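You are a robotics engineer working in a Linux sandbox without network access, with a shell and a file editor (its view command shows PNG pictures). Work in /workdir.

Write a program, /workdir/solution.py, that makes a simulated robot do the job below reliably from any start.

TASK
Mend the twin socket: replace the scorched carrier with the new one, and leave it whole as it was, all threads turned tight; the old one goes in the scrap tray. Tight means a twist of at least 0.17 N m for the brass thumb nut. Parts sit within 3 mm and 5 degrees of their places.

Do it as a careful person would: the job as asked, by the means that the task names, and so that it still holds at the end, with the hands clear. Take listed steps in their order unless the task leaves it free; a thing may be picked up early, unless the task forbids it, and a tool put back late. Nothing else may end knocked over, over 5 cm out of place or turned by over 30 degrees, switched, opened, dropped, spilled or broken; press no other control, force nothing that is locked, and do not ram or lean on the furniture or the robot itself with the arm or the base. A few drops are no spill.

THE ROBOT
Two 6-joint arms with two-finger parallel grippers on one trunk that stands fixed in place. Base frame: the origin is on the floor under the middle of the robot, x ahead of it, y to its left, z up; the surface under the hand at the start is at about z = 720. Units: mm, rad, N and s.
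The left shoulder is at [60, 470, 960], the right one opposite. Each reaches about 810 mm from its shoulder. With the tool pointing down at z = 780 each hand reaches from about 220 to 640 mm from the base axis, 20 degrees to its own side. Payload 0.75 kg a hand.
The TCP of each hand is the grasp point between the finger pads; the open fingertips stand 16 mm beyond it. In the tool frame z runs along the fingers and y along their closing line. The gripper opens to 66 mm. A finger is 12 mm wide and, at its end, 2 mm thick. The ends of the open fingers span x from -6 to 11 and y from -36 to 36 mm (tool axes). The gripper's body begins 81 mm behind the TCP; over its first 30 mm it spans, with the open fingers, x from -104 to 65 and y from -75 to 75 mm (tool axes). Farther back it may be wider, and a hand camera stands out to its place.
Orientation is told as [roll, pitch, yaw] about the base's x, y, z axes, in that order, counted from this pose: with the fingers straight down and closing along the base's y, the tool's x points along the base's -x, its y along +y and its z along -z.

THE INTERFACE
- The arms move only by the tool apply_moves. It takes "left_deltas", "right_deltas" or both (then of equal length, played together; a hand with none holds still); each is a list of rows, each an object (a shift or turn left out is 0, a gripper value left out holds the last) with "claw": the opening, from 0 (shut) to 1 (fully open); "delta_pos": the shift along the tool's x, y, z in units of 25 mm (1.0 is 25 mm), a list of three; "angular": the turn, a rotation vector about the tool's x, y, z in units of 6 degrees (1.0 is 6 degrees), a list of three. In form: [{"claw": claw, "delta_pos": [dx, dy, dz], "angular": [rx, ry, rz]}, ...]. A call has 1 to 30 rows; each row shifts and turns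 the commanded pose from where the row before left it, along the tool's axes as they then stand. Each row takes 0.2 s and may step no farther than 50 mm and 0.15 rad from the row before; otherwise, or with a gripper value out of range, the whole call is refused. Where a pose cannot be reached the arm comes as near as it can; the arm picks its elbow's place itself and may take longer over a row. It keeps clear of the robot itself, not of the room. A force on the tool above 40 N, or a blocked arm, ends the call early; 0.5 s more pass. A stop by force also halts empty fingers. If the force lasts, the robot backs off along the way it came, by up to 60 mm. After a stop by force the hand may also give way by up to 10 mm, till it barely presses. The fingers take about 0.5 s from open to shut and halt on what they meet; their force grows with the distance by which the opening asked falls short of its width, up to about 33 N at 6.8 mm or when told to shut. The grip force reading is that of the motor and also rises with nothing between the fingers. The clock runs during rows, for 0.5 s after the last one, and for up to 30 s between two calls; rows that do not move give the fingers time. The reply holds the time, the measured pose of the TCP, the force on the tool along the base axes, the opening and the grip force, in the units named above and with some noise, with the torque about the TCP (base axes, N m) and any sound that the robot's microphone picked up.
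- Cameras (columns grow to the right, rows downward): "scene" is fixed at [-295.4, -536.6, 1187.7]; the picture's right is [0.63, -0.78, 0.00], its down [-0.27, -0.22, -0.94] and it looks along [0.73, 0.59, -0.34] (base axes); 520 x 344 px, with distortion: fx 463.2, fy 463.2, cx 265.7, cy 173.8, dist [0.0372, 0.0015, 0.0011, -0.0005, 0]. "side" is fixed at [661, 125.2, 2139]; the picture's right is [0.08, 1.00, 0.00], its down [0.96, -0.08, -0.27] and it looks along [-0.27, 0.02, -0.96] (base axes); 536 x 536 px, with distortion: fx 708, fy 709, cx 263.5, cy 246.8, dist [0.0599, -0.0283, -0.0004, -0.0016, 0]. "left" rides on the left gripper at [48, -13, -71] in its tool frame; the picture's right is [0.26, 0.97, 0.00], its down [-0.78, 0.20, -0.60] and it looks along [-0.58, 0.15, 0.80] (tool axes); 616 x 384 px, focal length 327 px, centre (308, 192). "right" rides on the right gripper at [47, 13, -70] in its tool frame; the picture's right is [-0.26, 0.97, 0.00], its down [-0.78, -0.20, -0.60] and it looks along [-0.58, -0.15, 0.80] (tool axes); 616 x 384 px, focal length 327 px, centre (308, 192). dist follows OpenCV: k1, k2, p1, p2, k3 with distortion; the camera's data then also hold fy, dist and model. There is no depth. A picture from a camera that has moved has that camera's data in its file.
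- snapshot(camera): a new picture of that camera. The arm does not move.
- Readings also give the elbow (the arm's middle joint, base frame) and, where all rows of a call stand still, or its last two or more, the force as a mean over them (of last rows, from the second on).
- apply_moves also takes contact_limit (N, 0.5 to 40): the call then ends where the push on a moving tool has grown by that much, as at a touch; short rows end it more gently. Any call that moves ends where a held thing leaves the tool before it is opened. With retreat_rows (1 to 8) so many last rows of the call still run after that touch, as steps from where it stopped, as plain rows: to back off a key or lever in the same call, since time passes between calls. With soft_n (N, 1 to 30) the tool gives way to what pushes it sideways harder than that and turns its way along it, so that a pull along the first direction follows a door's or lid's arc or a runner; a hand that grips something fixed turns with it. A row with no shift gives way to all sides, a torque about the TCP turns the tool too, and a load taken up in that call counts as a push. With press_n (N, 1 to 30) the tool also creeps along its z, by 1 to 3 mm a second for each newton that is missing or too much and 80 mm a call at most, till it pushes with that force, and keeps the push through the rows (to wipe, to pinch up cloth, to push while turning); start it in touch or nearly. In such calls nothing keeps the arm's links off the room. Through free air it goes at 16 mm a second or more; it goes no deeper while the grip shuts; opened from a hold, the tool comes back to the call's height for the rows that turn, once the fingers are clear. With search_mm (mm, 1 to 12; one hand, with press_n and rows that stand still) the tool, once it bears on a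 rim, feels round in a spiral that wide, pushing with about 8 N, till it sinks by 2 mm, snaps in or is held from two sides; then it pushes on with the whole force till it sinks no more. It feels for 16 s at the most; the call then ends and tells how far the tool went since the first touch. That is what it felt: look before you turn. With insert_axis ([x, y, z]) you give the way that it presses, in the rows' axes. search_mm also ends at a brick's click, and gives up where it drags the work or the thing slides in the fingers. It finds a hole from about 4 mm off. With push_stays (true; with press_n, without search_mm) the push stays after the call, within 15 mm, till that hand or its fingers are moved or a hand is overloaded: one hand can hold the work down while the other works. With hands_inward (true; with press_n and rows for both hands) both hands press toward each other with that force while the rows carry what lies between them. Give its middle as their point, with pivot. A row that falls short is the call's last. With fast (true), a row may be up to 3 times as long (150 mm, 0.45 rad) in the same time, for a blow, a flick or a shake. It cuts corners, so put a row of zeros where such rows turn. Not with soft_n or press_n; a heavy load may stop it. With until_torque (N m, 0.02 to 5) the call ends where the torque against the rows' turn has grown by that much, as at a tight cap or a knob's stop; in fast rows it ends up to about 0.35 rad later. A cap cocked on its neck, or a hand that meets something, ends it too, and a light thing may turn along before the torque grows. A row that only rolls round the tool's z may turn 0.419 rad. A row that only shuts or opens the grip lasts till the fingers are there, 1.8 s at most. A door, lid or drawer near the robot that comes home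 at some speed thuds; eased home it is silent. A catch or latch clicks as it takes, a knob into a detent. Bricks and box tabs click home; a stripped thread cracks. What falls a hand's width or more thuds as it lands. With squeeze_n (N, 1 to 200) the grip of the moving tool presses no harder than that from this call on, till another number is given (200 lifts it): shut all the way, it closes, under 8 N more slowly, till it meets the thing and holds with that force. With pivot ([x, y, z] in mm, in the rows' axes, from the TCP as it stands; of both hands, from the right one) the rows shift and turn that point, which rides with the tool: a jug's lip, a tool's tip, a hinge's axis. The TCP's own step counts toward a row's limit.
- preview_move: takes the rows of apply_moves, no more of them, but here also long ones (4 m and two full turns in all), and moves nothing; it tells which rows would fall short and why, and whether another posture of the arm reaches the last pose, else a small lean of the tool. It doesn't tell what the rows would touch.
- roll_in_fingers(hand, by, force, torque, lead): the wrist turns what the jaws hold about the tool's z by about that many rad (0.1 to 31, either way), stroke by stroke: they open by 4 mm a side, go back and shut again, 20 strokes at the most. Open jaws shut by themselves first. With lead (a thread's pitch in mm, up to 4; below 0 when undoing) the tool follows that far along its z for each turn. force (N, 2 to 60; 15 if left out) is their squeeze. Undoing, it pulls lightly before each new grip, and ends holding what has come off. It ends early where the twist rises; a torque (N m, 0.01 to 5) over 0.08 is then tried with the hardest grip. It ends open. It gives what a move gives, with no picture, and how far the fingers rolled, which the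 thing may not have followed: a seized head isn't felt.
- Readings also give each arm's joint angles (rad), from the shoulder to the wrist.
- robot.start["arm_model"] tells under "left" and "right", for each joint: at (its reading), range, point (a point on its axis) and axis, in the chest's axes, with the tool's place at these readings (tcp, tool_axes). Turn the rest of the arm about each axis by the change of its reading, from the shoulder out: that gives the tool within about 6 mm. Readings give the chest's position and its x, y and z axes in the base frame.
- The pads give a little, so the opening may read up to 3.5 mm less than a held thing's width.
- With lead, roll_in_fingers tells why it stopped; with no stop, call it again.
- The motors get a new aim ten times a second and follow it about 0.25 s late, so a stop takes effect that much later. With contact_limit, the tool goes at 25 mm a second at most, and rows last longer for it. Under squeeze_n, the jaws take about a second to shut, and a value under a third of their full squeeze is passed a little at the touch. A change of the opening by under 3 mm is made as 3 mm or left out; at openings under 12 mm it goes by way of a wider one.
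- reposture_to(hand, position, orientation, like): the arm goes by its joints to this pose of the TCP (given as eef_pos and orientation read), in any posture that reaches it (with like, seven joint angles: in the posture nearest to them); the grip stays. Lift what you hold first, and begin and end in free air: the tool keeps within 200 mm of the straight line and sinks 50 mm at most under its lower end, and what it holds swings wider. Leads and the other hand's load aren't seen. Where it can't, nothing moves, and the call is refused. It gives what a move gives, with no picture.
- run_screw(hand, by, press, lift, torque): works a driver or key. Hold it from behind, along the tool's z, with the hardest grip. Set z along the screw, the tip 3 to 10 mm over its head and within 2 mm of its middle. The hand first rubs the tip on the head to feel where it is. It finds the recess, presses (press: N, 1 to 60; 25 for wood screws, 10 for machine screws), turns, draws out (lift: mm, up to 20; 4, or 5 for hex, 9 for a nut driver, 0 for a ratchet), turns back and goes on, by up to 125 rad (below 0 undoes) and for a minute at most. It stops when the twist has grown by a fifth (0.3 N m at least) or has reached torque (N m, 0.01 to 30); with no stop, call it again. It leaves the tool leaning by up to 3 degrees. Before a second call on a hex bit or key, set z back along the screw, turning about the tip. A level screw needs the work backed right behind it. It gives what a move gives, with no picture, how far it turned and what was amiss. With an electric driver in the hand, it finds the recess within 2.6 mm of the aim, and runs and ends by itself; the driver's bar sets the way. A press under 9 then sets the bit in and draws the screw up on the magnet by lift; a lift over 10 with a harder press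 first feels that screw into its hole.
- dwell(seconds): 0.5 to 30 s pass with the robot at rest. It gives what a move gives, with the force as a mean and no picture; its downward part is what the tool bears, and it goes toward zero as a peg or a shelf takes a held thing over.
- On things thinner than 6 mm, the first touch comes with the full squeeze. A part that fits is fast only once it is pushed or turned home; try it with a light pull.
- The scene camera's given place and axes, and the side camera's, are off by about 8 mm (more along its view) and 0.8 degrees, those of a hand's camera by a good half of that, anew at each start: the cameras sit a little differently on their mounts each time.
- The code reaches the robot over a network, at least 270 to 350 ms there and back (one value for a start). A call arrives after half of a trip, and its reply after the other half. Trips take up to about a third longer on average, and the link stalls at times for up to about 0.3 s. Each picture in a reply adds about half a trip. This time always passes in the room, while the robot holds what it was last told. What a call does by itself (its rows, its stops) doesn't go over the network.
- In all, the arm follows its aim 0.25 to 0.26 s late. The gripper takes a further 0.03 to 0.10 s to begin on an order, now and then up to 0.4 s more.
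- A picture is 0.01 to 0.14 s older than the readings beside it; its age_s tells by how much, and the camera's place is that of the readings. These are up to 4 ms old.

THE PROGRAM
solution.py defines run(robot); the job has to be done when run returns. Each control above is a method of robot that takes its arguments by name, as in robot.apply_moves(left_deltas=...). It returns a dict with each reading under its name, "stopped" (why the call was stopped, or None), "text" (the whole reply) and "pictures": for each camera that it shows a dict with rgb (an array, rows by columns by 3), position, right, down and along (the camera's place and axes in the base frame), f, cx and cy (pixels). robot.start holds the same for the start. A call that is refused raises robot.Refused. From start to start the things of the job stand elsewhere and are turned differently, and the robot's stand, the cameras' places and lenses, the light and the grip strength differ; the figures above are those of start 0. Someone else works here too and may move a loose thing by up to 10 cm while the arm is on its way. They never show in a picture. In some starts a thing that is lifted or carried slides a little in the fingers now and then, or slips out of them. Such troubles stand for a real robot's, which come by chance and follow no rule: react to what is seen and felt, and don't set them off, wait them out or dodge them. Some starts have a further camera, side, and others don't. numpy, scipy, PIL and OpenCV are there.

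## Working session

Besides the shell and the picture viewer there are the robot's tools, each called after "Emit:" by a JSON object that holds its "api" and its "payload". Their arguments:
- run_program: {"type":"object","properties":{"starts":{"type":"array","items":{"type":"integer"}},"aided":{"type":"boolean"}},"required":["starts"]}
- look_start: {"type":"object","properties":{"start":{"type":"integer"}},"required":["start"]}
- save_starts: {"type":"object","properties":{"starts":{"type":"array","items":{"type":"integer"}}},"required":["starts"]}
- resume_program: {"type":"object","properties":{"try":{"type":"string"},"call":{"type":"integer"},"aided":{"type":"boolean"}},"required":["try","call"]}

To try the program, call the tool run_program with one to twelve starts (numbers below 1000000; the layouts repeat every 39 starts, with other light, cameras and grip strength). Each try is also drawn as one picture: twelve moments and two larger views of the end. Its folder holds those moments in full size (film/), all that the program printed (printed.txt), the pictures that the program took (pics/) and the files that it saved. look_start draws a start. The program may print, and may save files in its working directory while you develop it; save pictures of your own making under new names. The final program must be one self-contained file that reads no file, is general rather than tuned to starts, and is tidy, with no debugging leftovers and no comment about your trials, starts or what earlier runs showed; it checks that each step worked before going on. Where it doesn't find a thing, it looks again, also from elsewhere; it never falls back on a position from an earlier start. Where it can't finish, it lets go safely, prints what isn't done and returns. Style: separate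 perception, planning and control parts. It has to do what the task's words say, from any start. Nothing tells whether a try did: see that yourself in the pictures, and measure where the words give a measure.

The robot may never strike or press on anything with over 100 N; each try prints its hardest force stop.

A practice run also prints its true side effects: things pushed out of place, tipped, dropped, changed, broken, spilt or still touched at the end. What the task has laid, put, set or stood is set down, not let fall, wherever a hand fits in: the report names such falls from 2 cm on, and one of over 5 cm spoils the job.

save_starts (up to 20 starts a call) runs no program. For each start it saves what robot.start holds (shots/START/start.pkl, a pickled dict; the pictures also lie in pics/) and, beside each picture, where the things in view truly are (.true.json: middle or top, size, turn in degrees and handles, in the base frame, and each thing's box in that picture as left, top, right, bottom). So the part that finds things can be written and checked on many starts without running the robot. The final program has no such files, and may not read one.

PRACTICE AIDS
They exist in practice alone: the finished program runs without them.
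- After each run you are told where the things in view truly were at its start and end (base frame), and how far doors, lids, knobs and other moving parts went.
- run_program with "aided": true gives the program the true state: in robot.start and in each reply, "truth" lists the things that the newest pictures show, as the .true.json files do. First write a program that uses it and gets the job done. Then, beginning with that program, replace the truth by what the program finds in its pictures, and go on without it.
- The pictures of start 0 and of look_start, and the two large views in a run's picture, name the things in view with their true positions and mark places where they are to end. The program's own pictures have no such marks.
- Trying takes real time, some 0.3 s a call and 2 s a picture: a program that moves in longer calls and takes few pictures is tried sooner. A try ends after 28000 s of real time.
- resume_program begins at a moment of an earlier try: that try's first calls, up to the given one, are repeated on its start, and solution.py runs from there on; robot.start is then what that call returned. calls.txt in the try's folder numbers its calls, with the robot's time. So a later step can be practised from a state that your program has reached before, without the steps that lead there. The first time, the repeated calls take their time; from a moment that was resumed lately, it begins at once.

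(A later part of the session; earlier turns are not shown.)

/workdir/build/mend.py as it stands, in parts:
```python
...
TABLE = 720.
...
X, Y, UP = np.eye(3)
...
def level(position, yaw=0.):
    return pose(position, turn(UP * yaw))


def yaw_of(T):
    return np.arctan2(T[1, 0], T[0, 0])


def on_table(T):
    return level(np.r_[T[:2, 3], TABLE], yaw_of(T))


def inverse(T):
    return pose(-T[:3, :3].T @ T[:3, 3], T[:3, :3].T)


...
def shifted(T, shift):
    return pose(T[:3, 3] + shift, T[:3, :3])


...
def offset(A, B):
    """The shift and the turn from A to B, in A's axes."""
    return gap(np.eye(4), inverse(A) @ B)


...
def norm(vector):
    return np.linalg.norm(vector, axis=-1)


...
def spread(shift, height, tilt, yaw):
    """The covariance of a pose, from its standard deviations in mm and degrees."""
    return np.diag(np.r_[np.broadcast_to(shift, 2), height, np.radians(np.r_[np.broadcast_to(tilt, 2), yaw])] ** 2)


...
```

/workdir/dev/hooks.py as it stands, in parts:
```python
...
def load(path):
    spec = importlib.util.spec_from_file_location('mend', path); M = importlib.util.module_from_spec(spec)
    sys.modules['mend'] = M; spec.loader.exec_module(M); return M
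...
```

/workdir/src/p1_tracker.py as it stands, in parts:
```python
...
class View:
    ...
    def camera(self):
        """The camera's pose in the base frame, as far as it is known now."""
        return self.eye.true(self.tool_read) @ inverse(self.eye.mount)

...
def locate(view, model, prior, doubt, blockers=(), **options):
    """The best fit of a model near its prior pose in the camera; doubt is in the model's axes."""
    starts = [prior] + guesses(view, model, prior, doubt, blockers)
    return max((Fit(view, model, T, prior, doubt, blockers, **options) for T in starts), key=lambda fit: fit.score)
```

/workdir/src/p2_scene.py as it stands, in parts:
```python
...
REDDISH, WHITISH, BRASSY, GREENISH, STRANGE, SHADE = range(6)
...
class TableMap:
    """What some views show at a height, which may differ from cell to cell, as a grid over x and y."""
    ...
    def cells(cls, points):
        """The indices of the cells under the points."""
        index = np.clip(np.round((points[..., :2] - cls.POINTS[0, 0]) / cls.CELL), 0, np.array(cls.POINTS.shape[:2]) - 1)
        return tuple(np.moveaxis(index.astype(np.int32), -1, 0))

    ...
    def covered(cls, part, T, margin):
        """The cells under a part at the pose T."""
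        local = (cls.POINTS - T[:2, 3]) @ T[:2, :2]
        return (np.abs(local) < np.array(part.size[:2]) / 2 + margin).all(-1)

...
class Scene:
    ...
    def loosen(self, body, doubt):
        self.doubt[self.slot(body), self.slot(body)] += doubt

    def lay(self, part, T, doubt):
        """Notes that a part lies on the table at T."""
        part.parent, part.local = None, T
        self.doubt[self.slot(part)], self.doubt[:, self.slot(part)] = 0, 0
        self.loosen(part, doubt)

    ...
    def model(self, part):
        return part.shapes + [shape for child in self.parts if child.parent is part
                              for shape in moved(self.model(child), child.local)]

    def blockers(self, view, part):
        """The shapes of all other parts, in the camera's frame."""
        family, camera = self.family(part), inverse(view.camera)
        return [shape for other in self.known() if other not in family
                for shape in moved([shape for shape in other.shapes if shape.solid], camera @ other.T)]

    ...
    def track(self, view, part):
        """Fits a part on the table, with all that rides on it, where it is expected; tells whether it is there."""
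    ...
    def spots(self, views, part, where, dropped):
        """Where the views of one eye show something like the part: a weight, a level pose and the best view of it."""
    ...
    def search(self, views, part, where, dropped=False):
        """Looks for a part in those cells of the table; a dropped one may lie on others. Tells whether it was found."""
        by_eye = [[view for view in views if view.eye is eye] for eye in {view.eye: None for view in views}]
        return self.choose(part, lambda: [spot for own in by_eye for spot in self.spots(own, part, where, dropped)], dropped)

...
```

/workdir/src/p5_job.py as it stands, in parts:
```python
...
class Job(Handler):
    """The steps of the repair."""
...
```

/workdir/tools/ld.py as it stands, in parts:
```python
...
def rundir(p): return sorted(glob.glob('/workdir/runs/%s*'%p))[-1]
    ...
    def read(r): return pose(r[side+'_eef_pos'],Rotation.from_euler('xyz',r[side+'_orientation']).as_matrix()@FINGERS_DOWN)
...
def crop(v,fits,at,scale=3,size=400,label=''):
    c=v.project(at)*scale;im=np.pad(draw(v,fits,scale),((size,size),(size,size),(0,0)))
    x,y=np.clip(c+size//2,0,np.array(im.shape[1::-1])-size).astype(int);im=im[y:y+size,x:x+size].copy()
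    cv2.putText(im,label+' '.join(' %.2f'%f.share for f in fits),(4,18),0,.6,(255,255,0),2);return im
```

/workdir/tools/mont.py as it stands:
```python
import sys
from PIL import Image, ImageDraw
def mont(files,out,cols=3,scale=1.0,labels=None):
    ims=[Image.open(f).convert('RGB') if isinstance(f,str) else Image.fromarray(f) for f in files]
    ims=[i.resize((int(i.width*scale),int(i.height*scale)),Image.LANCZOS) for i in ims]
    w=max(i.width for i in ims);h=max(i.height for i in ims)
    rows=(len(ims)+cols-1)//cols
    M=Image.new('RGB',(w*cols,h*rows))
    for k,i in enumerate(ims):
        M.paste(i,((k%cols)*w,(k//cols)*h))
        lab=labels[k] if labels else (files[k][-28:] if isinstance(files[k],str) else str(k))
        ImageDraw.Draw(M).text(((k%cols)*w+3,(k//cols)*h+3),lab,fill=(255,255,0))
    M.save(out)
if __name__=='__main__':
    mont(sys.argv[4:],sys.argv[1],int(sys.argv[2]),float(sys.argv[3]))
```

Emit:
{"api": "run_program", "payload": {"starts": [224,225,226,227,228,229,230,231,232,233,234,235], "aided": false}}

```text
start 224: the program ran to its end; ended at 1567 s after 874 calls; force stops 0; side effects: none; picture: runs/048_start224/film.png
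truly, at the start (base frame, mm): socket block middle [223.0, 104.0, 757.0], turned -91.0 degrees; new carrier middle [317.0, 350.0, 734.0], turned -142.0 degrees; socket cover middle [223.0, 104.0, 760.0], turned -91.0 degrees; brass thumb nut middle [223.0, 164.0, 786.0], turned -91.0 degrees; brass thumb nut middle [222.0, 44.0, 786.0], turned -91.0 degrees; scrap tray top [336.0, -207.0, 724.0], turned -97.0 degrees; leaflet middle [611.0, 319.0, 853.0], turned -99.0 degrees; spares board middle [347.0, 311.0, 723.0], turned -85.0 degrees; clothes peg middle [310.0, -20.0, 725.0], turned -85.0 degrees; scrap tray middle [336.0, -207.0, 734.0], turned -97.0 degrees; cream plug of the power strip middle [585.0, -85.0, 743.0], turned -139.0 degrees; tape drawer middle [303.0, 281.0, 606.0], slid to 0.0 (shut 0.0, open 260.0)
truly, at the end (base frame, mm): socket block middle [262.0, 113.0, 757.0], turned -89.0 degrees; new carrier middle [261.0, 112.0, 748.0], turned -90.0 degrees; socket cover middle [262.0, 113.0, 760.0], turned -89.0 degrees; contact bar middle [251.0, 112.0, 758.0], turned -90.0 degrees; contact bar middle [270.0, 112.0, 758.0], turned -90.0 degrees; brass thumb nut middle [261.0, 173.0, 786.0], turned 88.0 degrees; brass thumb nut middle [262.0, 53.0, 786.0], turned -133.0 degrees; scorched carrier middle [335.0, -210.0, 732.0], turned 62.0 degrees; scrap tray top [336.0, -207.0, 724.0], turned -97.0 degrees; spares board middle [346.0, 309.0, 723.0], turned -85.0 degrees; scrap tray middle [336.0, -207.0, 734.0], turned -97.0 degrees; leaflet middle [611.0, 319.0, 853.0], turned -99.0 degrees; tape drawer middle [303.0, 281.0, 606.0], slid to 0.0 (shut 0.0, open 260.0)
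truly, parts that move: tape drawer slides from 0 (shut) to 260 (open) mm: 0 at the start, 0 to 0 on the way, 0 at the end; tool drawer slides from 0 (shut) to 260 (open) mm: 0 at the start, 0 to 0 on the way, 0 at the end
Trying again: the fingers did not shut on the new carrier.
Trying again: the new carrier is not right in its seat.

start 225: the program ran to its end; ended at 1497 s after 826 calls; force stops 0; side effects: none; picture: runs/048_start225/film.png
truly, at the start (base frame, mm): socket block middle [532.0, 247.0, 757.0], turned -110.0 degrees; new carrier middle [429.0, 461.0, 734.0], turned -41.0 degrees; socket cover middle [532.0, 247.0, 760.0], turned -110.0 degrees; brass thumb nut middle [553.0, 303.0, 786.0], turned -110.0 degrees; brass thumb nut middle [512.0, 191.0, 786.0], turned -110.0 degrees; scrap tray top [427.0, -129.0, 724.0], turned -62.0 degrees; spares board middle [411.0, 483.0, 723.0], turned -113.0 degrees; clothes peg middle [410.0, 80.0, 725.0], turned -85.0 degrees; scrap tray middle [427.0, -129.0, 734.0], turned -62.0 degrees; tape drawer middle [403.0, 381.0, 606.0], slid to 0.0 (shut 0.0, open 260.0); leaflet middle [771.0, 399.0, 853.0], turned -86.0 degrees
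truly, at the end (base frame, mm): socket block middle [531.0, 245.0, 757.0], turned -108.0 degrees; new carrier middle [530.0, 245.0, 748.0], turned -108.0 degrees; socket cover middle [530.0, 244.0, 760.0], turned -109.0 degrees; contact bar middle [521.0, 247.0, 758.0], turned -108.0 degrees; contact bar middle [539.0, 241.0, 758.0], turned -108.0 degrees; brass thumb nut middle [550.0, 302.0, 786.0], turned 172.0 degrees; brass thumb nut middle [512.0, 188.0, 786.0], turned 116.0 degrees; scorched carrier middle [429.0, -125.0, 732.0], turned 99.0 degrees; scrap tray top [427.0, -129.0, 724.0], turned -62.0 degrees; spares board middle [411.0, 483.0, 723.0], turned -113.0 degrees; tape drawer middle [403.0, 381.0, 606.0], slid to 0.0 (shut 0.0, open 260.0); scrap tray middle [427.0, -129.0, 734.0], turned -62.0 degrees
truly, parts that move: tape drawer slides from 0 (shut) to 260 (open) mm: 0 at the start, 0 to 0 on the way, 0 at the end; tool drawer slides from 0 (shut) to 260 (open) mm: 0 at the start, 0 to 0 on the way, 0 at the end
Trying again: stopped in row 6 (left hand): the held thing left the tool; the commanded pose is now the measured one.
Trying again: the scorched carrier has slipped out.
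Trying again: stopped in row 7 (left hand): the held thing left the tool; the commanded pose is now the measured one.
Trying again: the cover has slipped out.

start 226: the program ran to its end; ended at 1304 s after 744 calls; force stops 0; side effects: none; picture: runs/048_start226/film.png
truly, at the start (base frame, mm): socket block middle [460.0, 261.0, 757.0], turned -98.0 degrees; new carrier middle [309.0, 515.0, 732.0], turned 151.0 degrees; socket cover middle [460.0, 261.0, 760.0], turned -98.0 degrees; contact bar middle [450.0, 262.0, 758.0], turned -98.0 degrees; contact bar middle [469.0, 260.0, 758.0], turned -98.0 degrees; brass thumb nut middle [467.0, 321.0, 786.0], turned -98.0 degrees; brass thumb nut middle [452.0, 202.0, 786.0], turned -98.0 degrees; scrap tray top [364.0, -90.0, 724.0], turned -71.0 degrees; scrap tray middle [364.0, -90.0, 734.0], turned -71.0 degrees; clothes peg middle [310.0, 80.0, 725.0], turned -85.0 degrees; cream plug of the power strip middle [585.0, 15.0, 743.0], turned -139.0 degrees; leaflet middle [640.0, 490.0, 853.0], turned -90.0 degrees; spares board middle [264.0, 460.0, 723.0], turned -55.0 degrees
truly, at the end (base frame, mm): socket block middle [470.0, 254.0, 757.0], turned -96.0 degrees; new carrier middle [470.0, 254.0, 748.0], turned 84.0 degrees; socket cover middle [470.0, 254.0, 760.0], turned -96.0 degrees; contact bar middle [461.0, 255.0, 758.0], turned -96.0 degrees; contact bar middle [479.0, 253.0, 758.0], turned -96.0 degrees; brass thumb nut middle [476.0, 314.0, 786.0], turned -100.0 degrees; brass thumb nut middle [464.0, 194.0, 786.0], turned -43.0 degrees; scorched carrier middle [364.0, -90.0, 732.0], turned 129.0 degrees; spares board middle [264.0, 460.0, 723.0], turned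 -55.0 degrees; tape drawer middle [303.0, 381.0, 606.0], slid to 0.0 (shut 0.0, open 260.0); leaflet middle [640.0, 490.0, 853.0], turned -90.0 degrees; scrap tray middle [364.0, -90.0, 734.0], turned -71.0 degrees; clothes peg middle [310.0, 80.0, 725.0], turned -85.0 degrees
truly, parts that move: tape drawer slides from 0 (shut) to 260 (open) mm: 0 at the start, 0 to 0 on the way, 0 at the end; tool drawer slides from 0 (shut) to 260 (open) mm: 0 at the start, 0 to 0 on the way, 0 at the end

start 227: the program ran to its end; ended at 1657 s after 934 calls; force stops 0; side effects: none; picture: runs/048_start227/film.png
truly, at the start (base frame, mm): socket block middle [521.0, 158.0, 757.0], turned -85.0 degrees; new carrier middle [367.0, 326.0, 732.0], turned -59.0 degrees; socket cover middle [521.0, 158.0, 760.0], turned -85.0 degrees; brass thumb nut middle [516.0, 218.0, 786.0], turned -85.0 degrees; brass thumb nut middle [526.0, 98.0, 786.0], turned -85.0 degrees; scrap tray top [385.0, -153.0, 724.0], turned -95.0 degrees; scrap tray middle [385.0, -153.0, 734.0], turned -95.0 degrees; clothes peg middle [410.0, 30.0, 725.0], turned -85.0 degrees; spares board middle [396.0, 417.0, 723.0], turned -79.0 degrees; tape drawer middle [403.0, 331.0, 606.0], slid to 0.0 (shut 0.0, open 260.0); tool drawer middle [403.0, -206.0, 606.0], slid to 0.0 (shut 0.0, open 260.0); cream plug of the power strip middle [685.0, -35.0, 743.0], turned -139.0 degrees
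truly, at the end (base frame, mm): socket block middle [523.0, 155.0, 757.0], turned -84.0 degrees; new carrier middle [523.0, 155.0, 748.0], turned -84.0 degrees; socket cover middle [523.0, 156.0, 760.0], turned -84.0 degrees; contact bar middle [513.0, 154.0, 758.0], turned -84.0 degrees; contact bar middle [532.0, 155.0, 758.0], turned -84.0 degrees; brass thumb nut middle [517.0, 214.0, 786.0], turned 110.0 degrees; brass thumb nut middle [530.0, 95.0, 786.0], turned -177.0 degrees; scorched carrier middle [383.0, -154.0, 732.0], turned 176.0 degrees; scrap tray top [385.0, -153.0, 724.0], turned -95.0 degrees; spares board middle [396.0, 417.0, 723.0], turned -79.0 degrees; scrap tray middle [385.0, -153.0, 734.0], turned -95.0 degrees; tape drawer middle [403.0, 331.0, 606.0], slid to 0.0 (shut 0.0, open 260.0)
truly, parts that move: tape drawer slides from 0 (shut) to 260 (open) mm: 0 at the start, 0 to 0 on the way, 0 at the end; tool drawer slides from 0 (shut) to 260 (open) mm: 0 at the start, 0 to 0 on the way, 0 at the end
Trying again: stopped in row 6 (left hand): the held thing left the tool; the commanded pose is now the measured one.
Trying again: the contact bar has slipped out.
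Trying again: something is in the way of the scorched carrier.
Trying again: the scorched carrier has shifted in the fingers.

start 228: the program ran to its end; ended at 1608 s after 904 calls; force stops 0; side effects: none; picture: runs/048_start228/film.png
truly, at the start (base frame, mm): socket block middle [571.0, 165.0, 757.0], turned -92.0 degrees; new carrier middle [355.0, 330.0, 734.0], turned 56.0 degrees; socket cover middle [571.0, 165.0, 760.0], turned -92.0 degrees; brass thumb nut middle [573.0, 225.0, 786.0], turned -92.0 degrees; brass thumb nut middle [569.0, 105.0, 786.0], turned -92.0 degrees; scrap tray top [417.0, -148.0, 724.0], turned -121.0 degrees; spares board middle [361.0, 394.0, 723.0], turned -105.0 degrees; clothes peg middle [410.0, 30.0, 725.0], turned -85.0 degrees; scrap tray middle [417.0, -148.0, 734.0], turned -121.0 degrees; tape drawer middle [403.0, 331.0, 606.0], slid to 0.0 (shut 0.0, open 260.0); leaflet middle [746.0, 430.0, 853.0], turned -91.0 degrees
truly, at the end (base frame, mm): socket block middle [577.0, 166.0, 757.0], turned -89.0 degrees; new carrier middle [577.0, 166.0, 748.0], turned 91.0 degrees; socket cover middle [577.0, 167.0, 760.0], turned -89.0 degrees; contact bar middle [567.0, 165.0, 758.0], turned -89.0 degrees; contact bar middle [586.0, 165.0, 758.0], turned -89.0 degrees; brass thumb nut middle [576.0, 226.0, 786.0], turned 150.0 degrees; brass thumb nut middle [579.0, 106.0, 786.0], turned -133.0 degrees; scorched carrier middle [417.0, -146.0, 732.0], turned -31.0 degrees; scrap tray top [417.0, -148.0, 724.0], turned -121.0 degrees; spares board middle [361.0, 393.0, 723.0], turned -105.0 degrees; scrap tray middle [417.0, -148.0, 734.0], turned -121.0 degrees; tape drawer middle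 [403.0, 331.0, 606.0], slid to 0.0 (shut 0.0, open 260.0)
truly, parts that move: tape drawer slides from 0 (shut) to 260 (open) mm: 0 at the start, 0 to 0 on the way, 0 at the end; tool drawer slides from 0 (shut) to 260 (open) mm: 0 at the start, 0 to 0 on the way, 0 at the end
Trying again: the scorched carrier has shifted in the fingers.

start 229: the program ran to its end; ended at 1494 s after 859 calls; force stops 0; side effects: none; picture: runs/048_start229/film.png
truly, at the start (base frame, mm): socket block middle [439.0, 158.0, 757.0], turned -98.0 degrees; new carrier middle [296.0, 253.0, 733.0], turned -19.0 degrees; socket cover middle [439.0, 158.0, 760.0], turned -98.0 degrees; contact bar middle [430.0, 160.0, 758.0], turned -98.0 degrees; contact bar middle [449.0, 157.0, 758.0], turned -98.0 degrees; brass thumb nut middle [448.0, 218.0, 786.0], turned -98.0 degrees; brass thumb nut middle [431.0, 99.0, 786.0], turned -98.0 degrees; scrap tray top [367.0, -189.0, 724.0], turned -60.0 degrees; clothes peg middle [310.0, -20.0, 725.0], turned -85.0 degrees; spares board middle [267.0, 323.0, 723.0], turned -74.0 degrees; scrap tray middle [367.0, -189.0, 734.0], turned -60.0 degrees; leaflet middle [725.0, 369.0, 853.0], turned -91.0 degrees; cream plug of the power strip middle [585.0, -85.0, 743.0], turned -139.0 degrees
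truly, at the end (base frame, mm): socket block middle [407.0, 152.0, 757.0], turned -115.0 degrees; new carrier middle [407.0, 152.0, 748.0], turned -115.0 degrees; socket cover middle [407.0, 153.0, 760.0], turned -116.0 degrees; contact bar middle [397.0, 156.0, 758.0], turned -115.0 degrees; contact bar middle [415.0, 148.0, 758.0], turned -116.0 degrees; brass thumb nut middle [433.0, 206.0, 786.0], turned 70.0 degrees; brass thumb nut middle [381.0, 98.0, 786.0], turned 60.0 degrees; scorched carrier middle [370.0, -187.0, 732.0], turned 30.0 degrees; scrap tray top [367.0, -189.0, 724.0], turned -60.0 degrees; spares board middle [267.0, 323.0, 723.0], turned -74.0 degrees; scrap tray middle [367.0, -189.0, 734.0], turned -60.0 degrees
truly, parts that move: tool drawer slides from 0 (shut) to 260 (open) mm: 0 at the start, 0 to 0 on the way, 0 at the end; tape drawer slides from 0 (shut) to 260 (open) mm: 0 at the start, 0 to 0 on the way, 0 at the end
Trying again: stopped in row 9 (left hand): the held thing left the tool; the commanded pose is now the measured one.
Trying again: the thumb nut has slipped out.
Trying again: the socket has moved.
Trying again: the fingers did not shut on the new carrier.

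start 230: the program ran to its end; ended at 1385 s after 749 calls; force stops 0; side effects: none; picture: runs/048_start230/film.png
truly, at the start (base frame, mm): socket block middle [570.0, 274.0, 757.0], turned -101.0 degrees; new carrier middle [392.0, 524.0, 734.0], turned 62.0 degrees; socket cover middle [570.0, 274.0, 760.0], turned -101.0 degrees; brass thumb nut middle [581.0, 333.0, 786.0], turned -101.0 degrees; brass thumb nut middle [559.0, 216.0, 786.0], turned -101.0 degrees; scrap tray top [476.0, -120.0, 724.0], turned -110.0 degrees; spares board middle [422.0, 480.0, 723.0], turned -67.0 degrees; clothes peg middle [460.0, 130.0, 725.0], turned -85.0 degrees; scrap tray middle [476.0, -120.0, 734.0], turned -110.0 degrees; tape drawer middle [453.0, 431.0, 606.0], slid to 0.0 (shut 0.0, open 260.0); tool drawer middle [453.0, -106.0, 606.0], slid to 0.0 (shut 0.0, open 260.0); leaflet middle [773.0, 486.0, 853.0], turned -89.0 degrees
truly, at the end (base frame, mm): socket block middle [566.0, 267.0, 757.0], turned -102.0 degrees; new carrier middle [567.0, 267.0, 748.0], turned 78.0 degrees; socket cover middle [567.0, 267.0, 760.0], turned -102.0 degrees; contact bar middle [557.0, 269.0, 758.0], turned -102.0 degrees; contact bar middle [576.0, 265.0, 758.0], turned -102.0 degrees; brass thumb nut middle [579.0, 325.0, 786.0], turned -149.0 degrees; brass thumb nut middle [554.0, 208.0, 786.0], turned 120.0 degrees; scorched carrier middle [476.0, -113.0, 732.0], turned -129.0 degrees; scrap tray top [476.0, -120.0, 724.0], turned -110.0 degrees; spares board middle [422.0, 480.0, 723.0], turned -67.0 degrees; tape drawer middle [453.0, 431.0, 606.0], slid to 0.0 (shut 0.0, open 260.0); clothes peg middle [460.0, 130.0, 725.0],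 turned -85.0 degrees
truly, parts that move: tape drawer slides from 0 (shut) to 260 (open) mm: 0 at the start, 0 to 0 on the way, 0 at the end; tool drawer slides from 0 (shut) to 260 (open) mm: 0 at the start, 0 to 0 on the way, 0 at the end

start 231: the program ran to its end; ended at 1444 s after 820 calls; force stops 0; side effects: none; picture: runs/048_start231/film.png
truly, at the start (base frame, mm): socket block middle [477.0, 68.0, 757.0], turned -116.0 degrees; new carrier middle [385.0, 335.0, 733.0], turned -11.0 degrees; socket cover middle [477.0, 68.0, 760.0], turned -116.0 degrees; brass thumb nut middle [504.0, 122.0, 786.0], turned -116.0 degrees; brass thumb nut middle [451.0, 14.0, 786.0], turned -116.0 degrees; scrap tray top [272.0, -134.0, 724.0], turned -88.0 degrees; clothes peg middle [360.0, 30.0, 725.0], turned -85.0 degrees; scrap tray middle [272.0, -134.0, 734.0], turned -88.0 degrees; spares board middle [314.0, 322.0, 723.0], turned -114.0 degrees; tool drawer middle [353.0, -206.0, 606.0], slid to 0.0 (shut 0.0, open 260.0); cream plug of the power strip middle [635.0, -35.0, 743.0], turned -139.0 degrees; tape drawer middle [353.0, 331.0, 606.0], slid to 0.0 (shut 0.0, open 260.0)
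truly, at the end (base frame, mm): socket block middle [476.0, 65.0, 757.0], turned -115.0 degrees; new carrier middle [476.0, 65.0, 748.0], turned 65.0 degrees; socket cover middle [477.0, 66.0, 760.0], turned -115.0 degrees; contact bar middle [467.0, 69.0, 758.0], turned -115.0 degrees; contact bar middle [484.0, 61.0, 758.0], turned -115.0 degrees; brass thumb nut middle [501.0, 120.0, 786.0], turned 114.0 degrees; brass thumb nut middle [451.0, 11.0, 786.0], turned -168.0 degrees; scorched carrier middle [273.0, -135.0, 732.0], turned -178.0 degrees; scrap tray top [272.0, -134.0, 724.0], turned -88.0 degrees; spares board middle [314.0, 322.0, 723.0], turned -114.0 degrees; scrap tray middle [272.0, -134.0, 734.0], turned -88.0 degrees; leaflet middle [637.0, 427.0, 853.0], turned -86.0 degrees; tape drawer middle [353.0, 331.0, 606.0], slid to 0.0 (shut 0.0, open 260.0)
truly, parts that move: tool drawer slides from 0 (shut) to 260 (open) mm: 0 at the start, 0 to 0 on the way, 0 at the end; tape drawer slides from 0 (shut) to 260 (open) mm: 0 at the start, 0 to 0 on the way, 0 at the end
Trying again: stopped in row 5 (right hand): the held thing left the tool; the commanded pose is now the measured one.
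Trying again: the scorched carrier has slipped out.

start 232: the program ran to its end; ended at 1524 s after 846 calls; force stops 0; side effects: none; picture: runs/048_start232/film.png
truly, at the start (base frame, mm): socket block middle [525.0, 159.0, 757.0], turned -96.0 degrees; new carrier middle [404.0, 404.0, 734.0], turned -19.0 degrees; socket cover middle [525.0, 159.0, 760.0], turned -96.0 degrees; brass thumb nut middle [531.0, 219.0, 786.0], turned -96.0 degrees; brass thumb nut middle [518.0, 100.0, 786.0], turned -96.0 degrees; scrap tray top [432.0, -112.0, 724.0], turned -110.0 degrees; scrap tray middle [432.0, -112.0, 734.0], turned -110.0 degrees; clothes peg middle [410.0, 80.0, 725.0], turned -85.0 degrees; spares board middle [415.0, 346.0, 723.0], turned -96.0 degrees; cream plug of the power strip middle [685.0, 15.0, 743.0], turned -139.0 degrees; tape drawer middle [403.0, 381.0, 606.0], slid to 0.0 (shut 0.0, open 260.0)
truly, at the end (base frame, mm): socket block middle [520.0, 165.0, 757.0], turned -97.0 degrees; new carrier middle [520.0, 165.0, 748.0], turned 83.0 degrees; socket cover middle [520.0, 165.0, 760.0], turned -97.0 degrees; contact bar middle [511.0, 166.0, 758.0], turned -97.0 degrees; contact bar middle [530.0, 163.0, 758.0], turned -98.0 degrees; brass thumb nut middle [527.0, 224.0, 786.0], turned 168.0 degrees; brass thumb nut middle [513.0, 105.0, 786.0], turned 139.0 degrees; scorched carrier middle [430.0, -109.0, 732.0], turned -129.0 degrees; scrap tray top [432.0, -112.0, 724.0], turned -110.0 degrees; spares board middle [415.0, 346.0, 723.0], turned -96.0 degrees; tape drawer middle [403.0, 381.0, 606.0], slid to 0.0 (shut 0.0, open 260.0); scrap tray middle [432.0, -112.0, 734.0], turned -110.0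 degrees
truly, parts that move: tape drawer slides from 0 (shut) to 260 (open) mm: 0 at the start, 0 to 0 on the way, 0 at the end; tool drawer slides from 0 (shut) to 260 (open) mm: 0 at the start, 0 to 0 on the way, 0 at the end
Trying again: the cover was not where it had been.

start 233: the program ran to its end; ended at 1446 s after 790 calls; force stops 1, the hardest at 50 N; side effects: none; picture: runs/048_start233/film.png
truly, at the start (base frame, mm): socket block middle [387.0, 240.0, 757.0], turned -96.0 degrees; new carrier middle [285.0, 412.0, 734.0], turned -1.0 degrees; socket cover middle [387.0, 240.0, 760.0], turned -96.0 degrees; contact bar middle [378.0, 241.0, 758.0], turned -96.0 degrees; contact bar middle [397.0, 239.0, 758.0], turned -96.0 degrees; brass thumb nut middle [393.0, 299.0, 786.0], turned -96.0 degrees; brass thumb nut middle [381.0, 180.0, 786.0], turned -96.0 degrees; scrap tray top [334.0, -144.0, 724.0], turned -123.0 degrees; clothes peg middle [310.0, 80.0, 725.0], turned -85.0 degrees; scrap tray middle [334.0, -144.0, 734.0], turned -123.0 degrees; spares board middle [251.0, 454.0, 723.0], turned -97.0 degrees; cream plug of the power strip middle [585.0, 15.0, 743.0], turned -139.0 degrees; leaflet middle [641.0, 472.0, 853.0], turned -97.0 degrees; tool drawer middle [303.0, -156.0, 606.0], slid to 0.0 (shut 0.0, open 260.0)
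truly, at the end (base frame, mm): socket block middle [395.0, 229.0, 757.0], turned -95.0 degrees; new carrier middle [395.0, 229.0, 748.0], turned -95.0 degrees; socket cover middle [395.0, 230.0, 760.0], turned -95.0 degrees; contact bar middle [385.0, 229.0, 758.0], turned -95.0 degrees; contact bar middle [404.0, 227.0, 758.0], turned -95.0 degrees; brass thumb nut middle [400.0, 289.0, 786.0], turned -171.0 degrees; brass thumb nut middle [390.0, 170.0, 786.0], turned 0.0 degrees; scorched carrier middle [335.0, -141.0, 732.0], turned 57.0 degrees; scrap tray top [334.0, -144.0, 724.0], turned -123.0 degrees; spares board middle [250.0, 454.0, 723.0], turned -97.0 degrees; scrap tray middle [334.0, -144.0, 734.0], turned -123.0 degrees; leaflet middle [641.0, 472.0, 853.0], turned -97.0 degrees; clothes peg middle [310.0, 80.0, 725.0], turned -85.0 degrees
truly, parts that move: tool drawer slides from 0 (shut) to 260 (open) mm: 0 at the start, 0 to 0 on the way, 0 at the end; tape drawer slides from 0 (shut) to 260 (open) mm: 0 at the start, 0 to 0 on the way, 0 at the end
Trying again: stopped in row 6 (left hand): the force on the tool passed its limit at 50 N (the readings are from after the stop); the commanded pose is now the measured one.
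Trying again: the fingers did not get round the new carrier.

start 234: the program ran to its end; ended at 1521 s after 863 calls; force stops 0; side effects: none; picture: runs/048_start234/film.png
truly, at the start (base frame, mm): socket block middle [429.0, 2.0, 757.0], turned -96.0 degrees; new carrier middle [295.0, 258.0, 733.0], turned -101.0 degrees; socket cover middle [429.0, 2.0, 760.0], turned -96.0 degrees; contact bar middle [419.0, 3.0, 758.0], turned -96.0 degrees; contact bar middle [438.0, 1.0, 758.0], turned -96.0 degrees; brass thumb nut middle [435.0, 62.0, 786.0], turned -96.0 degrees; brass thumb nut middle [422.0, -57.0, 786.0], turned -96.0 degrees; scrap tray top [331.0, -231.0, 724.0], turned -93.0 degrees; scrap tray middle [331.0, -231.0, 734.0], turned -93.0 degrees; clothes peg middle [310.0, -20.0, 725.0], turned -85.0 degrees; spares board middle [358.0, 323.0, 723.0], turned -104.0 degrees; cream plug of the power strip middle [585.0, -85.0, 743.0], turned -139.0 degrees; tool drawer middle [303.0, -256.0, 606.0], slid to 0.0 (shut 0.0, open 260.0); leaflet middle [633.0, 353.0, 853.0], turned -96.0 degrees
truly, at the end (base frame, mm): socket block middle [439.0, 4.0, 757.0], turned -91.0 degrees; new carrier middle [439.0, 3.0, 748.0], turned 90.0 degrees; socket cover middle [439.0, 4.0, 760.0], turned -91.0 degrees; contact bar middle [429.0, 3.0, 758.0], turned -90.0 degrees; contact bar middle [449.0, 3.0, 758.0], turned -90.0 degrees; brass thumb nut middle [440.0, 64.0, 786.0], turned -174.0 degrees; brass thumb nut middle [438.0, -56.0, 786.0], turned 179.0 degrees; scorched carrier middle [335.0, -229.0, 732.0], turned -111.0 degrees; scrap tray top [331.0, -231.0, 724.0], turned -93.0 degrees; spares board middle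 [358.0, 323.0, 723.0], turned -104.0 degrees; scrap tray middle [331.0, -231.0, 734.0], turned -93.0 degrees; leaflet middle [633.0, 353.0, 853.0], turned -96.0 degrees
truly, parts that move: tool drawer slides from 0 (shut) to 260 (open) mm: 0 at the start, 0 to 0 on the way, 0 at the end; tape drawer slides from 0 (shut) to 260 (open) mm: 0 at the start, 0 to 0 on the way, 0 at the end
Trying again: stopped in row 6 (right hand): the held thing left the tool; the commanded pose is now the measured one.
Trying again: stopped in row 5 (left hand): the held thing left the tool; the commanded pose is now the measured one.
Trying again: the new carrier has slipped out.

start 235: the program ran to its end; ended at 674 s after 360 calls; force stops 0; side effects: none; picture: runs/048_start235/film.png
truly, at the start (base frame, mm): socket block middle [449.0, 162.0, 757.0], turned -93.0 degrees; new carrier middle [355.0, 506.0, 732.0], turned -22.0 degrees; socket cover middle [449.0, 162.0, 760.0], turned -93.0 degrees; contact bar middle [439.0, 163.0, 758.0], turned -93.0 degrees; contact bar middle [458.0, 162.0, 758.0], turned -93.0 degrees; brass thumb nut middle [451.0, 222.0, 786.0], turned -93.0 degrees; brass thumb nut middle [446.0, 103.0, 786.0], turned -93.0 degrees; scrap tray top [264.0, -130.0, 724.0], turned -63.0 degrees; scrap tray middle [264.0, -130.0, 734.0], turned -63.0 degrees; clothes peg middle [310.0, 80.0, 725.0], turned -85.0 degrees; spares board middle [307.0, 441.0, 723.0], turned -123.0 degrees; cream plug of the power strip middle [585.0, 15.0, 743.0], turned -139.0 degrees; leaflet middle [634.0, 464.0, 853.0], turned -92.0 degrees
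truly, at the end (base frame, mm): socket block middle [455.0, 153.0, 757.0], turned -91.0 degrees; new carrier middle [355.0, 506.0, 732.0], turned -22.0 degrees; socket cover middle [297.0, 258.0, 740.0], turned -92.0 degrees; contact bar middle [447.0, 153.0, 765.0], turned -92.0 degrees; contact bar middle [467.0, 152.0, 762.0], turned -92.0 degrees; brass thumb nut middle [381.0, 317.0, 726.0], turned 91.0 degrees; brass thumb nut middle [329.0, 140.0, 726.0], turned 172.0 degrees; scorched carrier middle [455.0, 154.0, 754.0], turned -92.0 degrees; scrap tray top [264.0, -130.0, 724.0], turned -63.0 degrees; spares board middle [307.0, 441.0, 723.0], turned -123.0 degrees; leaflet middle [634.0, 464.0, 853.0], turned -92.0 degrees; tape drawer middle [303.0, 381.0, 606.0], slid to 0.0 (shut 0.0, open 260.0); scrap tray middle [264.0, -130.0, 734.0], turned -63.0 degrees; clothes peg middle [310.0, 80.0, 725.0], turned -85.0 degrees
truly, parts that move: tape drawer slides from 0 (shut) to 260 (open) mm: 0 at the start, 0 to 0 on the way, 0 at the end; tool drawer slides from 0 (shut) to 260 (open) mm: 0 at the start, 0 to 0 on the way, 0 at the end
Trying again: stopped in row 5 (left hand): the held thing left the tool; the commanded pose is now the measured one.
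Cannot take out the scorched carrier: the scorched carrier was not found. Not done: take out the scorched carrier; seat the new carrier; move a contact bar; move a contact bar; put the scorched carrier in the tray; put the cover on; screw a thumb nut on; screw a thumb nut on; slide the socket back
```

```bash
cd /workdir; ls runs/048_start235; ls runs/048_start235/pics | grep png | tr '\n' ' '; cat tools/pv.py; sed -n 255,300p runs/048_start235/calls.txt | cut -c1-170
```

```text
calls.txt
film
film.png
pics
printed.txt
solution.py
000_left.png 000_right.png 000_scene.png 000_side.png 008_left.png 011_left.png 014_left.png 016_left.png 020_right.png 024_right.png 027_right.png 029_right.png 032_right.png 038_left.png 042_left.png 047_left.png 060_left.png 123_left.png 137_left.png 142_left.png 152_left.png 158_left.png 161_left.png 167_left.png 224_left.png 238_left.png 242_left.png 252_left.png 257_left.png 261_left.png 271_left.png 276_left.png 285_left.png 290_left.png 297_left.png 317_left.png 323_left.png 325_left.png 327_left.png 331_left.png 333_left.png 336_left.png 338_left.png 341_left.png 343_left.png 347_left.png 349_left.png 352_right.png 355_right.png 357_right.png 359_right.png 364_left.png 366_left.png 369_left.png 371_left.png 375_right.png 377_right.png 379_right.png 382_right.png 387_left.png 389_left.png 391_left.png 394_left.png 397_right.png 400_right.png 402_right.png 404_right.png """pv.py run "indices" cols scale : montage of the program's own pictures (by order) -> /tmp/m.png"""
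import sys, glob, cv2, numpy as np, os
fs = sorted(glob.glob('/workdir/runs/%s*/pics/*.png' % sys.argv[1]), key=lambda f: (int(os.path.basename(f).split('_')[0]), f))
if len(sys.argv) < 3: print(len(fs), ' '.join('%d:%s' % (i, os.path.basename(f)[:-4].replace('_left','l').replace('_right','r')) for i, f in enumerate(fs))); sys.exit()
idx = []
for w in sys.argv[2].split():
    idx += list(range(int(w.split(':')[0]), int(w.split(':')[1]) + 1)) if ':' in w else [int(w)]
cols, sc = int(sys.argv[3]), float(sys.argv[4]); ims = []
for i in idx:
    im = cv2.resize(cv2.imread(fs[i]), (int(616 * sc), int(384 * sc)), interpolation=cv2.INTER_AREA)
    cv2.putText(im, '%d %s' % (i, os.path.basename(fs[i])[:-4]), (3, 14), 0, .45, (0, 255, 255), 1); ims.append(im)
while len(ims) % cols: ims.append(ims[0] * 0)
cv2.imwrite(sys.argv[5] if len(sys.argv) > 5 else '/tmp/m.png', np.vstack([np.hstack(ims[i:i + cols]) for i in range(0, len(ims), cols)]))
255 481.1 s reposture_to
256 481.4 s snapshot
257 483.7 s apply_moves
258 485.4 s apply_moves
259 487.0 s apply_moves
260 488.6 s apply_moves
261 489.7 s reposture_to
262 491.4 s apply_moves
263 493.5 s apply_moves
264 495.5 s apply_moves
265 497.4 s apply_moves
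266 498.4 s reposture_to
267 500.1 s apply_moves
268 501.8 s apply_moves
269 503.4 s apply_moves
270 505.1 s apply_moves
271 506.2 s reposture_to
272 507.8 s apply_moves
273 509.3 s apply_moves
274 511.8 s apply_moves
275 512.1 s snapshot
276 515.9 s apply_moves
277 517.0 s reposture_to
278 518.4 s apply_moves
279 519.7 s apply_moves
280 522.9 s apply_moves
281 523.3 s snapshot
282 527.9 s apply_moves
283 528.2 s snapshot
284 530.9 s apply_moves
285 531.2 s snapshot
286 532.4 s reposture_to
287 534.9 s apply_moves
288 535.3 s snapshot
289 540.9 s apply_moves
290 541.3 s snapshot
291 542.5 s reposture_to
292 545.8 s apply_moves
293 546.2 s snapshot
294 549.3 s apply_moves
295 549.7 s snapshot
296 553.1 s reposture_to
297 556.8 s apply_moves
298 557.2 s snapshot
299 559.6 s apply_moves
300 560.0 s snapshot
```

```bash
cd /workdir; python3 tools/pv.py 048_start235 "33:38" 3 1; cat runs/048_start235/pics/317_left.json | tr -d ' \n' | cut -c1-400; sed -n 25,187p dev/hooks.py | cut -c1-200 | grep -n "def \|ck" | head -40
```

```text
{"position":[438.9,204.3,842.4],"right":[0.9537,0.299,-0.0321],"down":[0.2499,-0.7288,0.6374],"along":[0.1672,-0.616,-0.7699],"f":327.2,"cx":308.0,"cy":192.0,"age_s":0.05}
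4:def state(arm):
7:def flush():
17:def install(M):
19:    def call(self, control, **k):
21:        with open('log.pkl', 'ab') as f: pickle.dump((S.n, control, k, {a: b for a, b in r.items() if a != 'pictures'}), f)
29:    def look(self):
32:        with open('views.pkl', 'ab') as f: pickle.dump((S.pic, S.n, self.side, {k: x for k, x in S.link.readings.items() if k != 'pictures'}, v.stated, v.focal, v.rgb.astype(np.uint8), pickle.dumps(S.
36:    def locate(view, *a, **k):
39:    def seeing(name):
41:        def f(self, view, part, *a, **k):
49:            e = 'eye %s' % (M.gap(np.eye(4), eye.local) * [1, 1, 1, 57.3, 57.3, 57.3]) if name == 'track' else 'local %s' % (M.gap(np.eye(4), part.local)[:3]) if part.local is not None else ''
53:    for n in ('track', 'measure', 'search', 'identify'): seeing(n)
54:    def traced(cls, name, after=None, enter=True):
57:        def f(self, *a, **k):
68:            if callable(v) and not isinstance(v, staticmethod) and not n.startswith('_') and n not in ('steps', 'holder', 'observe', 'check_load', 'carry_out', 'go', 'grip_nut', 'shut_on', 'take', 'ch
69:    def held(arm): return truth(arm.held) if arm.held is not None else ''
75:    traced(M.Job, 'stroke', lambda s, a, k, r, n: tr('stroke', n, r, state(a[0]), truth(a[1])[:28], truth(S.job.scene.block)[:28]), False)
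76:    traced(M.Job, 'wrench', lambda s, a, k, r, n: tr('wrenched', n, '%.2f' % r, truth(a[1])[:28], truth(S.job.scene.block)[:28]), False)
77:    def rel(arm):
81:    def aim(self, arm, onto, seat): S.onto, S.seat = onto, seat; return aim0(self, arm, onto, seat)
84:    traced(M.Arm, 'stir', lambda s, a, k, r, n: tr('stir', rel(s), 'Fz %.0f' % s.reading('ft_force')[2], held(s)[:30], truth(S.job.scene.block)[:24]), False)
86:    def let_go(self, arm):
89:            saved = pickle.dumps((self.scene.doubt, [b.local for b in self.scene.bodies], arm.eye.last_read)); parent, seat = part.parent, part.local
91:            view = arm.look(); self.check_load(arm, view); self.scene.track(view, parent.root); tr('seated by look', part.name, rel(arm))
92:            self.scene.doubt, locs, arm.eye.last_read = pickle.loads(saved); part.parent = parent
97:    def pass_rim(self, arm, rim): S.local = arm.held.local; return rim0(self, arm, rim)
99:    for n in ('grasp', 'parking', 'socket_shift'): traced(M.Planner, n, lambda s, a, k, r, c, n=n: tr('plan', n, fmt(r), 'lean %.0f' % np.degrees(np.arccos(-r[2][2, 2])) if n == 'grasp' else ''), Fals
101:    def init(self, robot):
105:    def carry(self, step):
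106:        pickle.dump((self, S.n, S.step, S.pic), open('ck%02d.pkl' % S.step, 'wb'))
111:    def tinit(self, *a): T0(self, *a); tr('!!! TROUBLE', *a)
113:def restore(robot, path):
118:                row = pickle.load(f)
120:        job, S.n, S.pic = pickle.loads(row[-1]), row[1], pic
121:    else: job, S.n, S.step, S.pic = pickle.load(open('/workdir/runs/' + path + '.pkl', 'rb'))
125:        with open('/workdir/runs/' + path.split('/')[0] + '/views.pkl', 'rb') as f: rows = [pickle.load(f) for _ in range(11)]
126:        early = pickle.loads(rows[-1][-1]); vs = []
131:def resume(M, robot, path, last=None):
135:    def once(robot): M.Job = cls; return job
140:def sabotage(M, drops):
```

View /tmp/m.png

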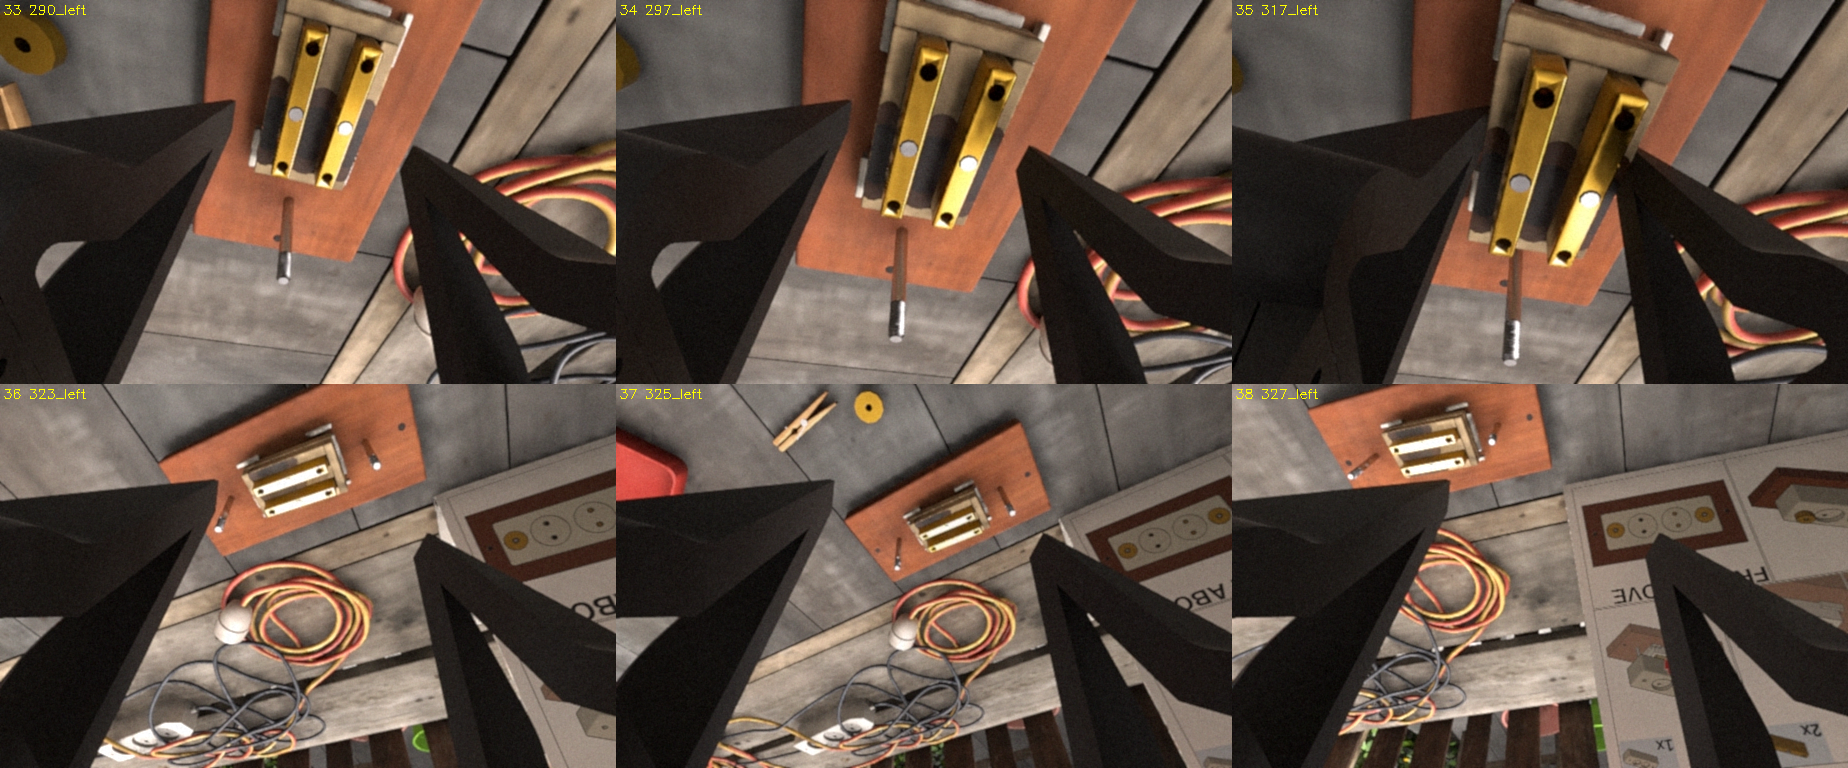

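Emit:
{"api": "save_starts", "payload": {"starts": [235]}}

```text
shots/235: start.pkl, pics/000_scene.true.json, pics/000_right.true.json, pics/000_left.true.json, pics/000_side.true.json
```

```bash
cd /workdir; cat > tools/raw.py <<'E'
"""rebuilds views from a run's own pictures"""
exec(open('tools/ld.py').read())
import json, os, types
from PIL import Image
def picture(run,name):
    d=json.load(open(rundir(run)+'/pics/%s.json'%name));d['rgb']=np.array(Image.open(rundir(run)+'/pics/%s.png'%name).convert('RGB'));return d
def fresh(start):
    return Job(types.SimpleNamespace(start=pickle.load(open('/workdir/shots/%d/start.pkl'%start,'rb'))))
def view(job,run,name,width=66):
    arm=[a for a in job.arms if a.side in name][0];return arm.eye.view(picture(run,name),width)
E
cat > /tmp/t.py <<'E'
exec(open('tools/raw.py').read())
R='048_start235';job=fresh(235);sc=job.scene
vs=[view(job,R,n) for n in '008_left 011_left 014_left 016_left 020_right 024_right 027_right 029_right'.split()]
print([sc.search(vs,p,job.planner.range) for p in (sc.block,sc.tray,sc.new)])
print(sc.track(view(job,R,'038_left'),sc.block))
for p,xy in ((sc.cover,(297,258)),(sc.nuts[0],(381,317)),(sc.nuts[1],(329,140))): sc.lay(p,level((*xy,720),np.radians(-92)),spread(5,1,1,3))
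sc.loosen(sc.block,spread(8,0,0,3))
print(sc.track(view(job,R,'290_left',56),sc.block),sc.block.T[:3,3])
sc.lay(sc.old,on_table(sc.old.T),spread(30,1,1,30))
pickle.dump(job.scene,open('/tmp/sc235.pkl','wb'))
names='323_left 325_left 327_left 331_left'.split()
vs=[view(job,R,n) for n in names]
near=norm(TableMap.POINTS-sc.old.T[:2,3])<140
ims=[]
for k in (1,4):
    for w,T,v in sc.spots(vs[:k],sc.old,near,True):
        f=locate(v,sc.model(sc.old),inverse(v.camera)@T,spread(7,10,11,5),sc.blockers(v,sc.old))
        print(k,'w %.2f'%w,T[:3,3],np.degrees(yaw_of(T)).round(),'share %.2f'%f.share,f.count,(v.camera@f.T)[:3,3])
v=vs[0];T=shifted(sc.block.T@sc.old.seat,UP*5)
f=locate(v,sc.model(sc.old),inverse(v.camera)@T,spread(7,10,11,5),sc.blockers(v,sc.old));print('direct %.2f'%f.share,f.count,offset(T,v.camera@f.T)*[1,1,1,57,57,57])
floor=np.maximum(TABLE,740*TableMap.covered(sc.block,sc.block.T,0))
m=TableMap(vs[:1],floor+.8*17);c=TableMap.cells(sc.block.T[:3,3]);sl=np.s_[c[0]-40:c[0]+40,c[1]-45:c[1]+45]
pan=[np.uint8(m.kinds[sl][...,k]*255) for k in (REDDISH,WHITISH,BRASSY,STRANGE)]
im=np.hstack([cv2.resize(np.dstack([p]*3),(400,400),interpolation=0) for p in pan]+[crop(v,[f],f.T[:3,3])])
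Image.fromarray(im).save('/tmp/m.png')
E
ls shots/235; python3 /tmp/t.py
```

```text
pics
start.pkl
[True, True, True]
True
True [452.2 151.2 720.1]
1 w 1.11 [561. 117. 720.] 54.0 share 0.37 362 [560.  117.  711.3]
1 w 1.08 [576. 132. 720.] 30.0 share 0.41 356 [571.  131.3 714.3]
1 w 1.08 [447.  150.  740.1] 90.0 share 0.50 392 [449.7 151.6 739.8]
1 w 1.04 [552.  96. 720.] 72.0 share 0.43 348 [550.6 102.  715.8]
1 w 1.03 [558.  60. 720.] 36.0 share 0.30 360 [569.7  53.  744. ]
4 w 1.09 [558. 114. 720.] 48.0 share 0.39 359 [557.8 114.6 712. ]
4 w 1.05 [591. 138. 720.] 24.0 share 0.41 375 [591.6 140.8 695.7]
4 w 1.03 [549.  93. 720.] 66.0 share 0.53 278 [552.2  99.9 716.5]
4 w 1.03 [447.  153.  740.1] 90.0 share 0.52 360 [447.7 151.9 736.4]
4 w 1.00 [570. 132. 720.] 42.0 share 0.40 353 [570.1 137.8 712. ]
direct 0.75 404 [ 2.   4.5  0.5  9.2 -3.5 -2.2]
```

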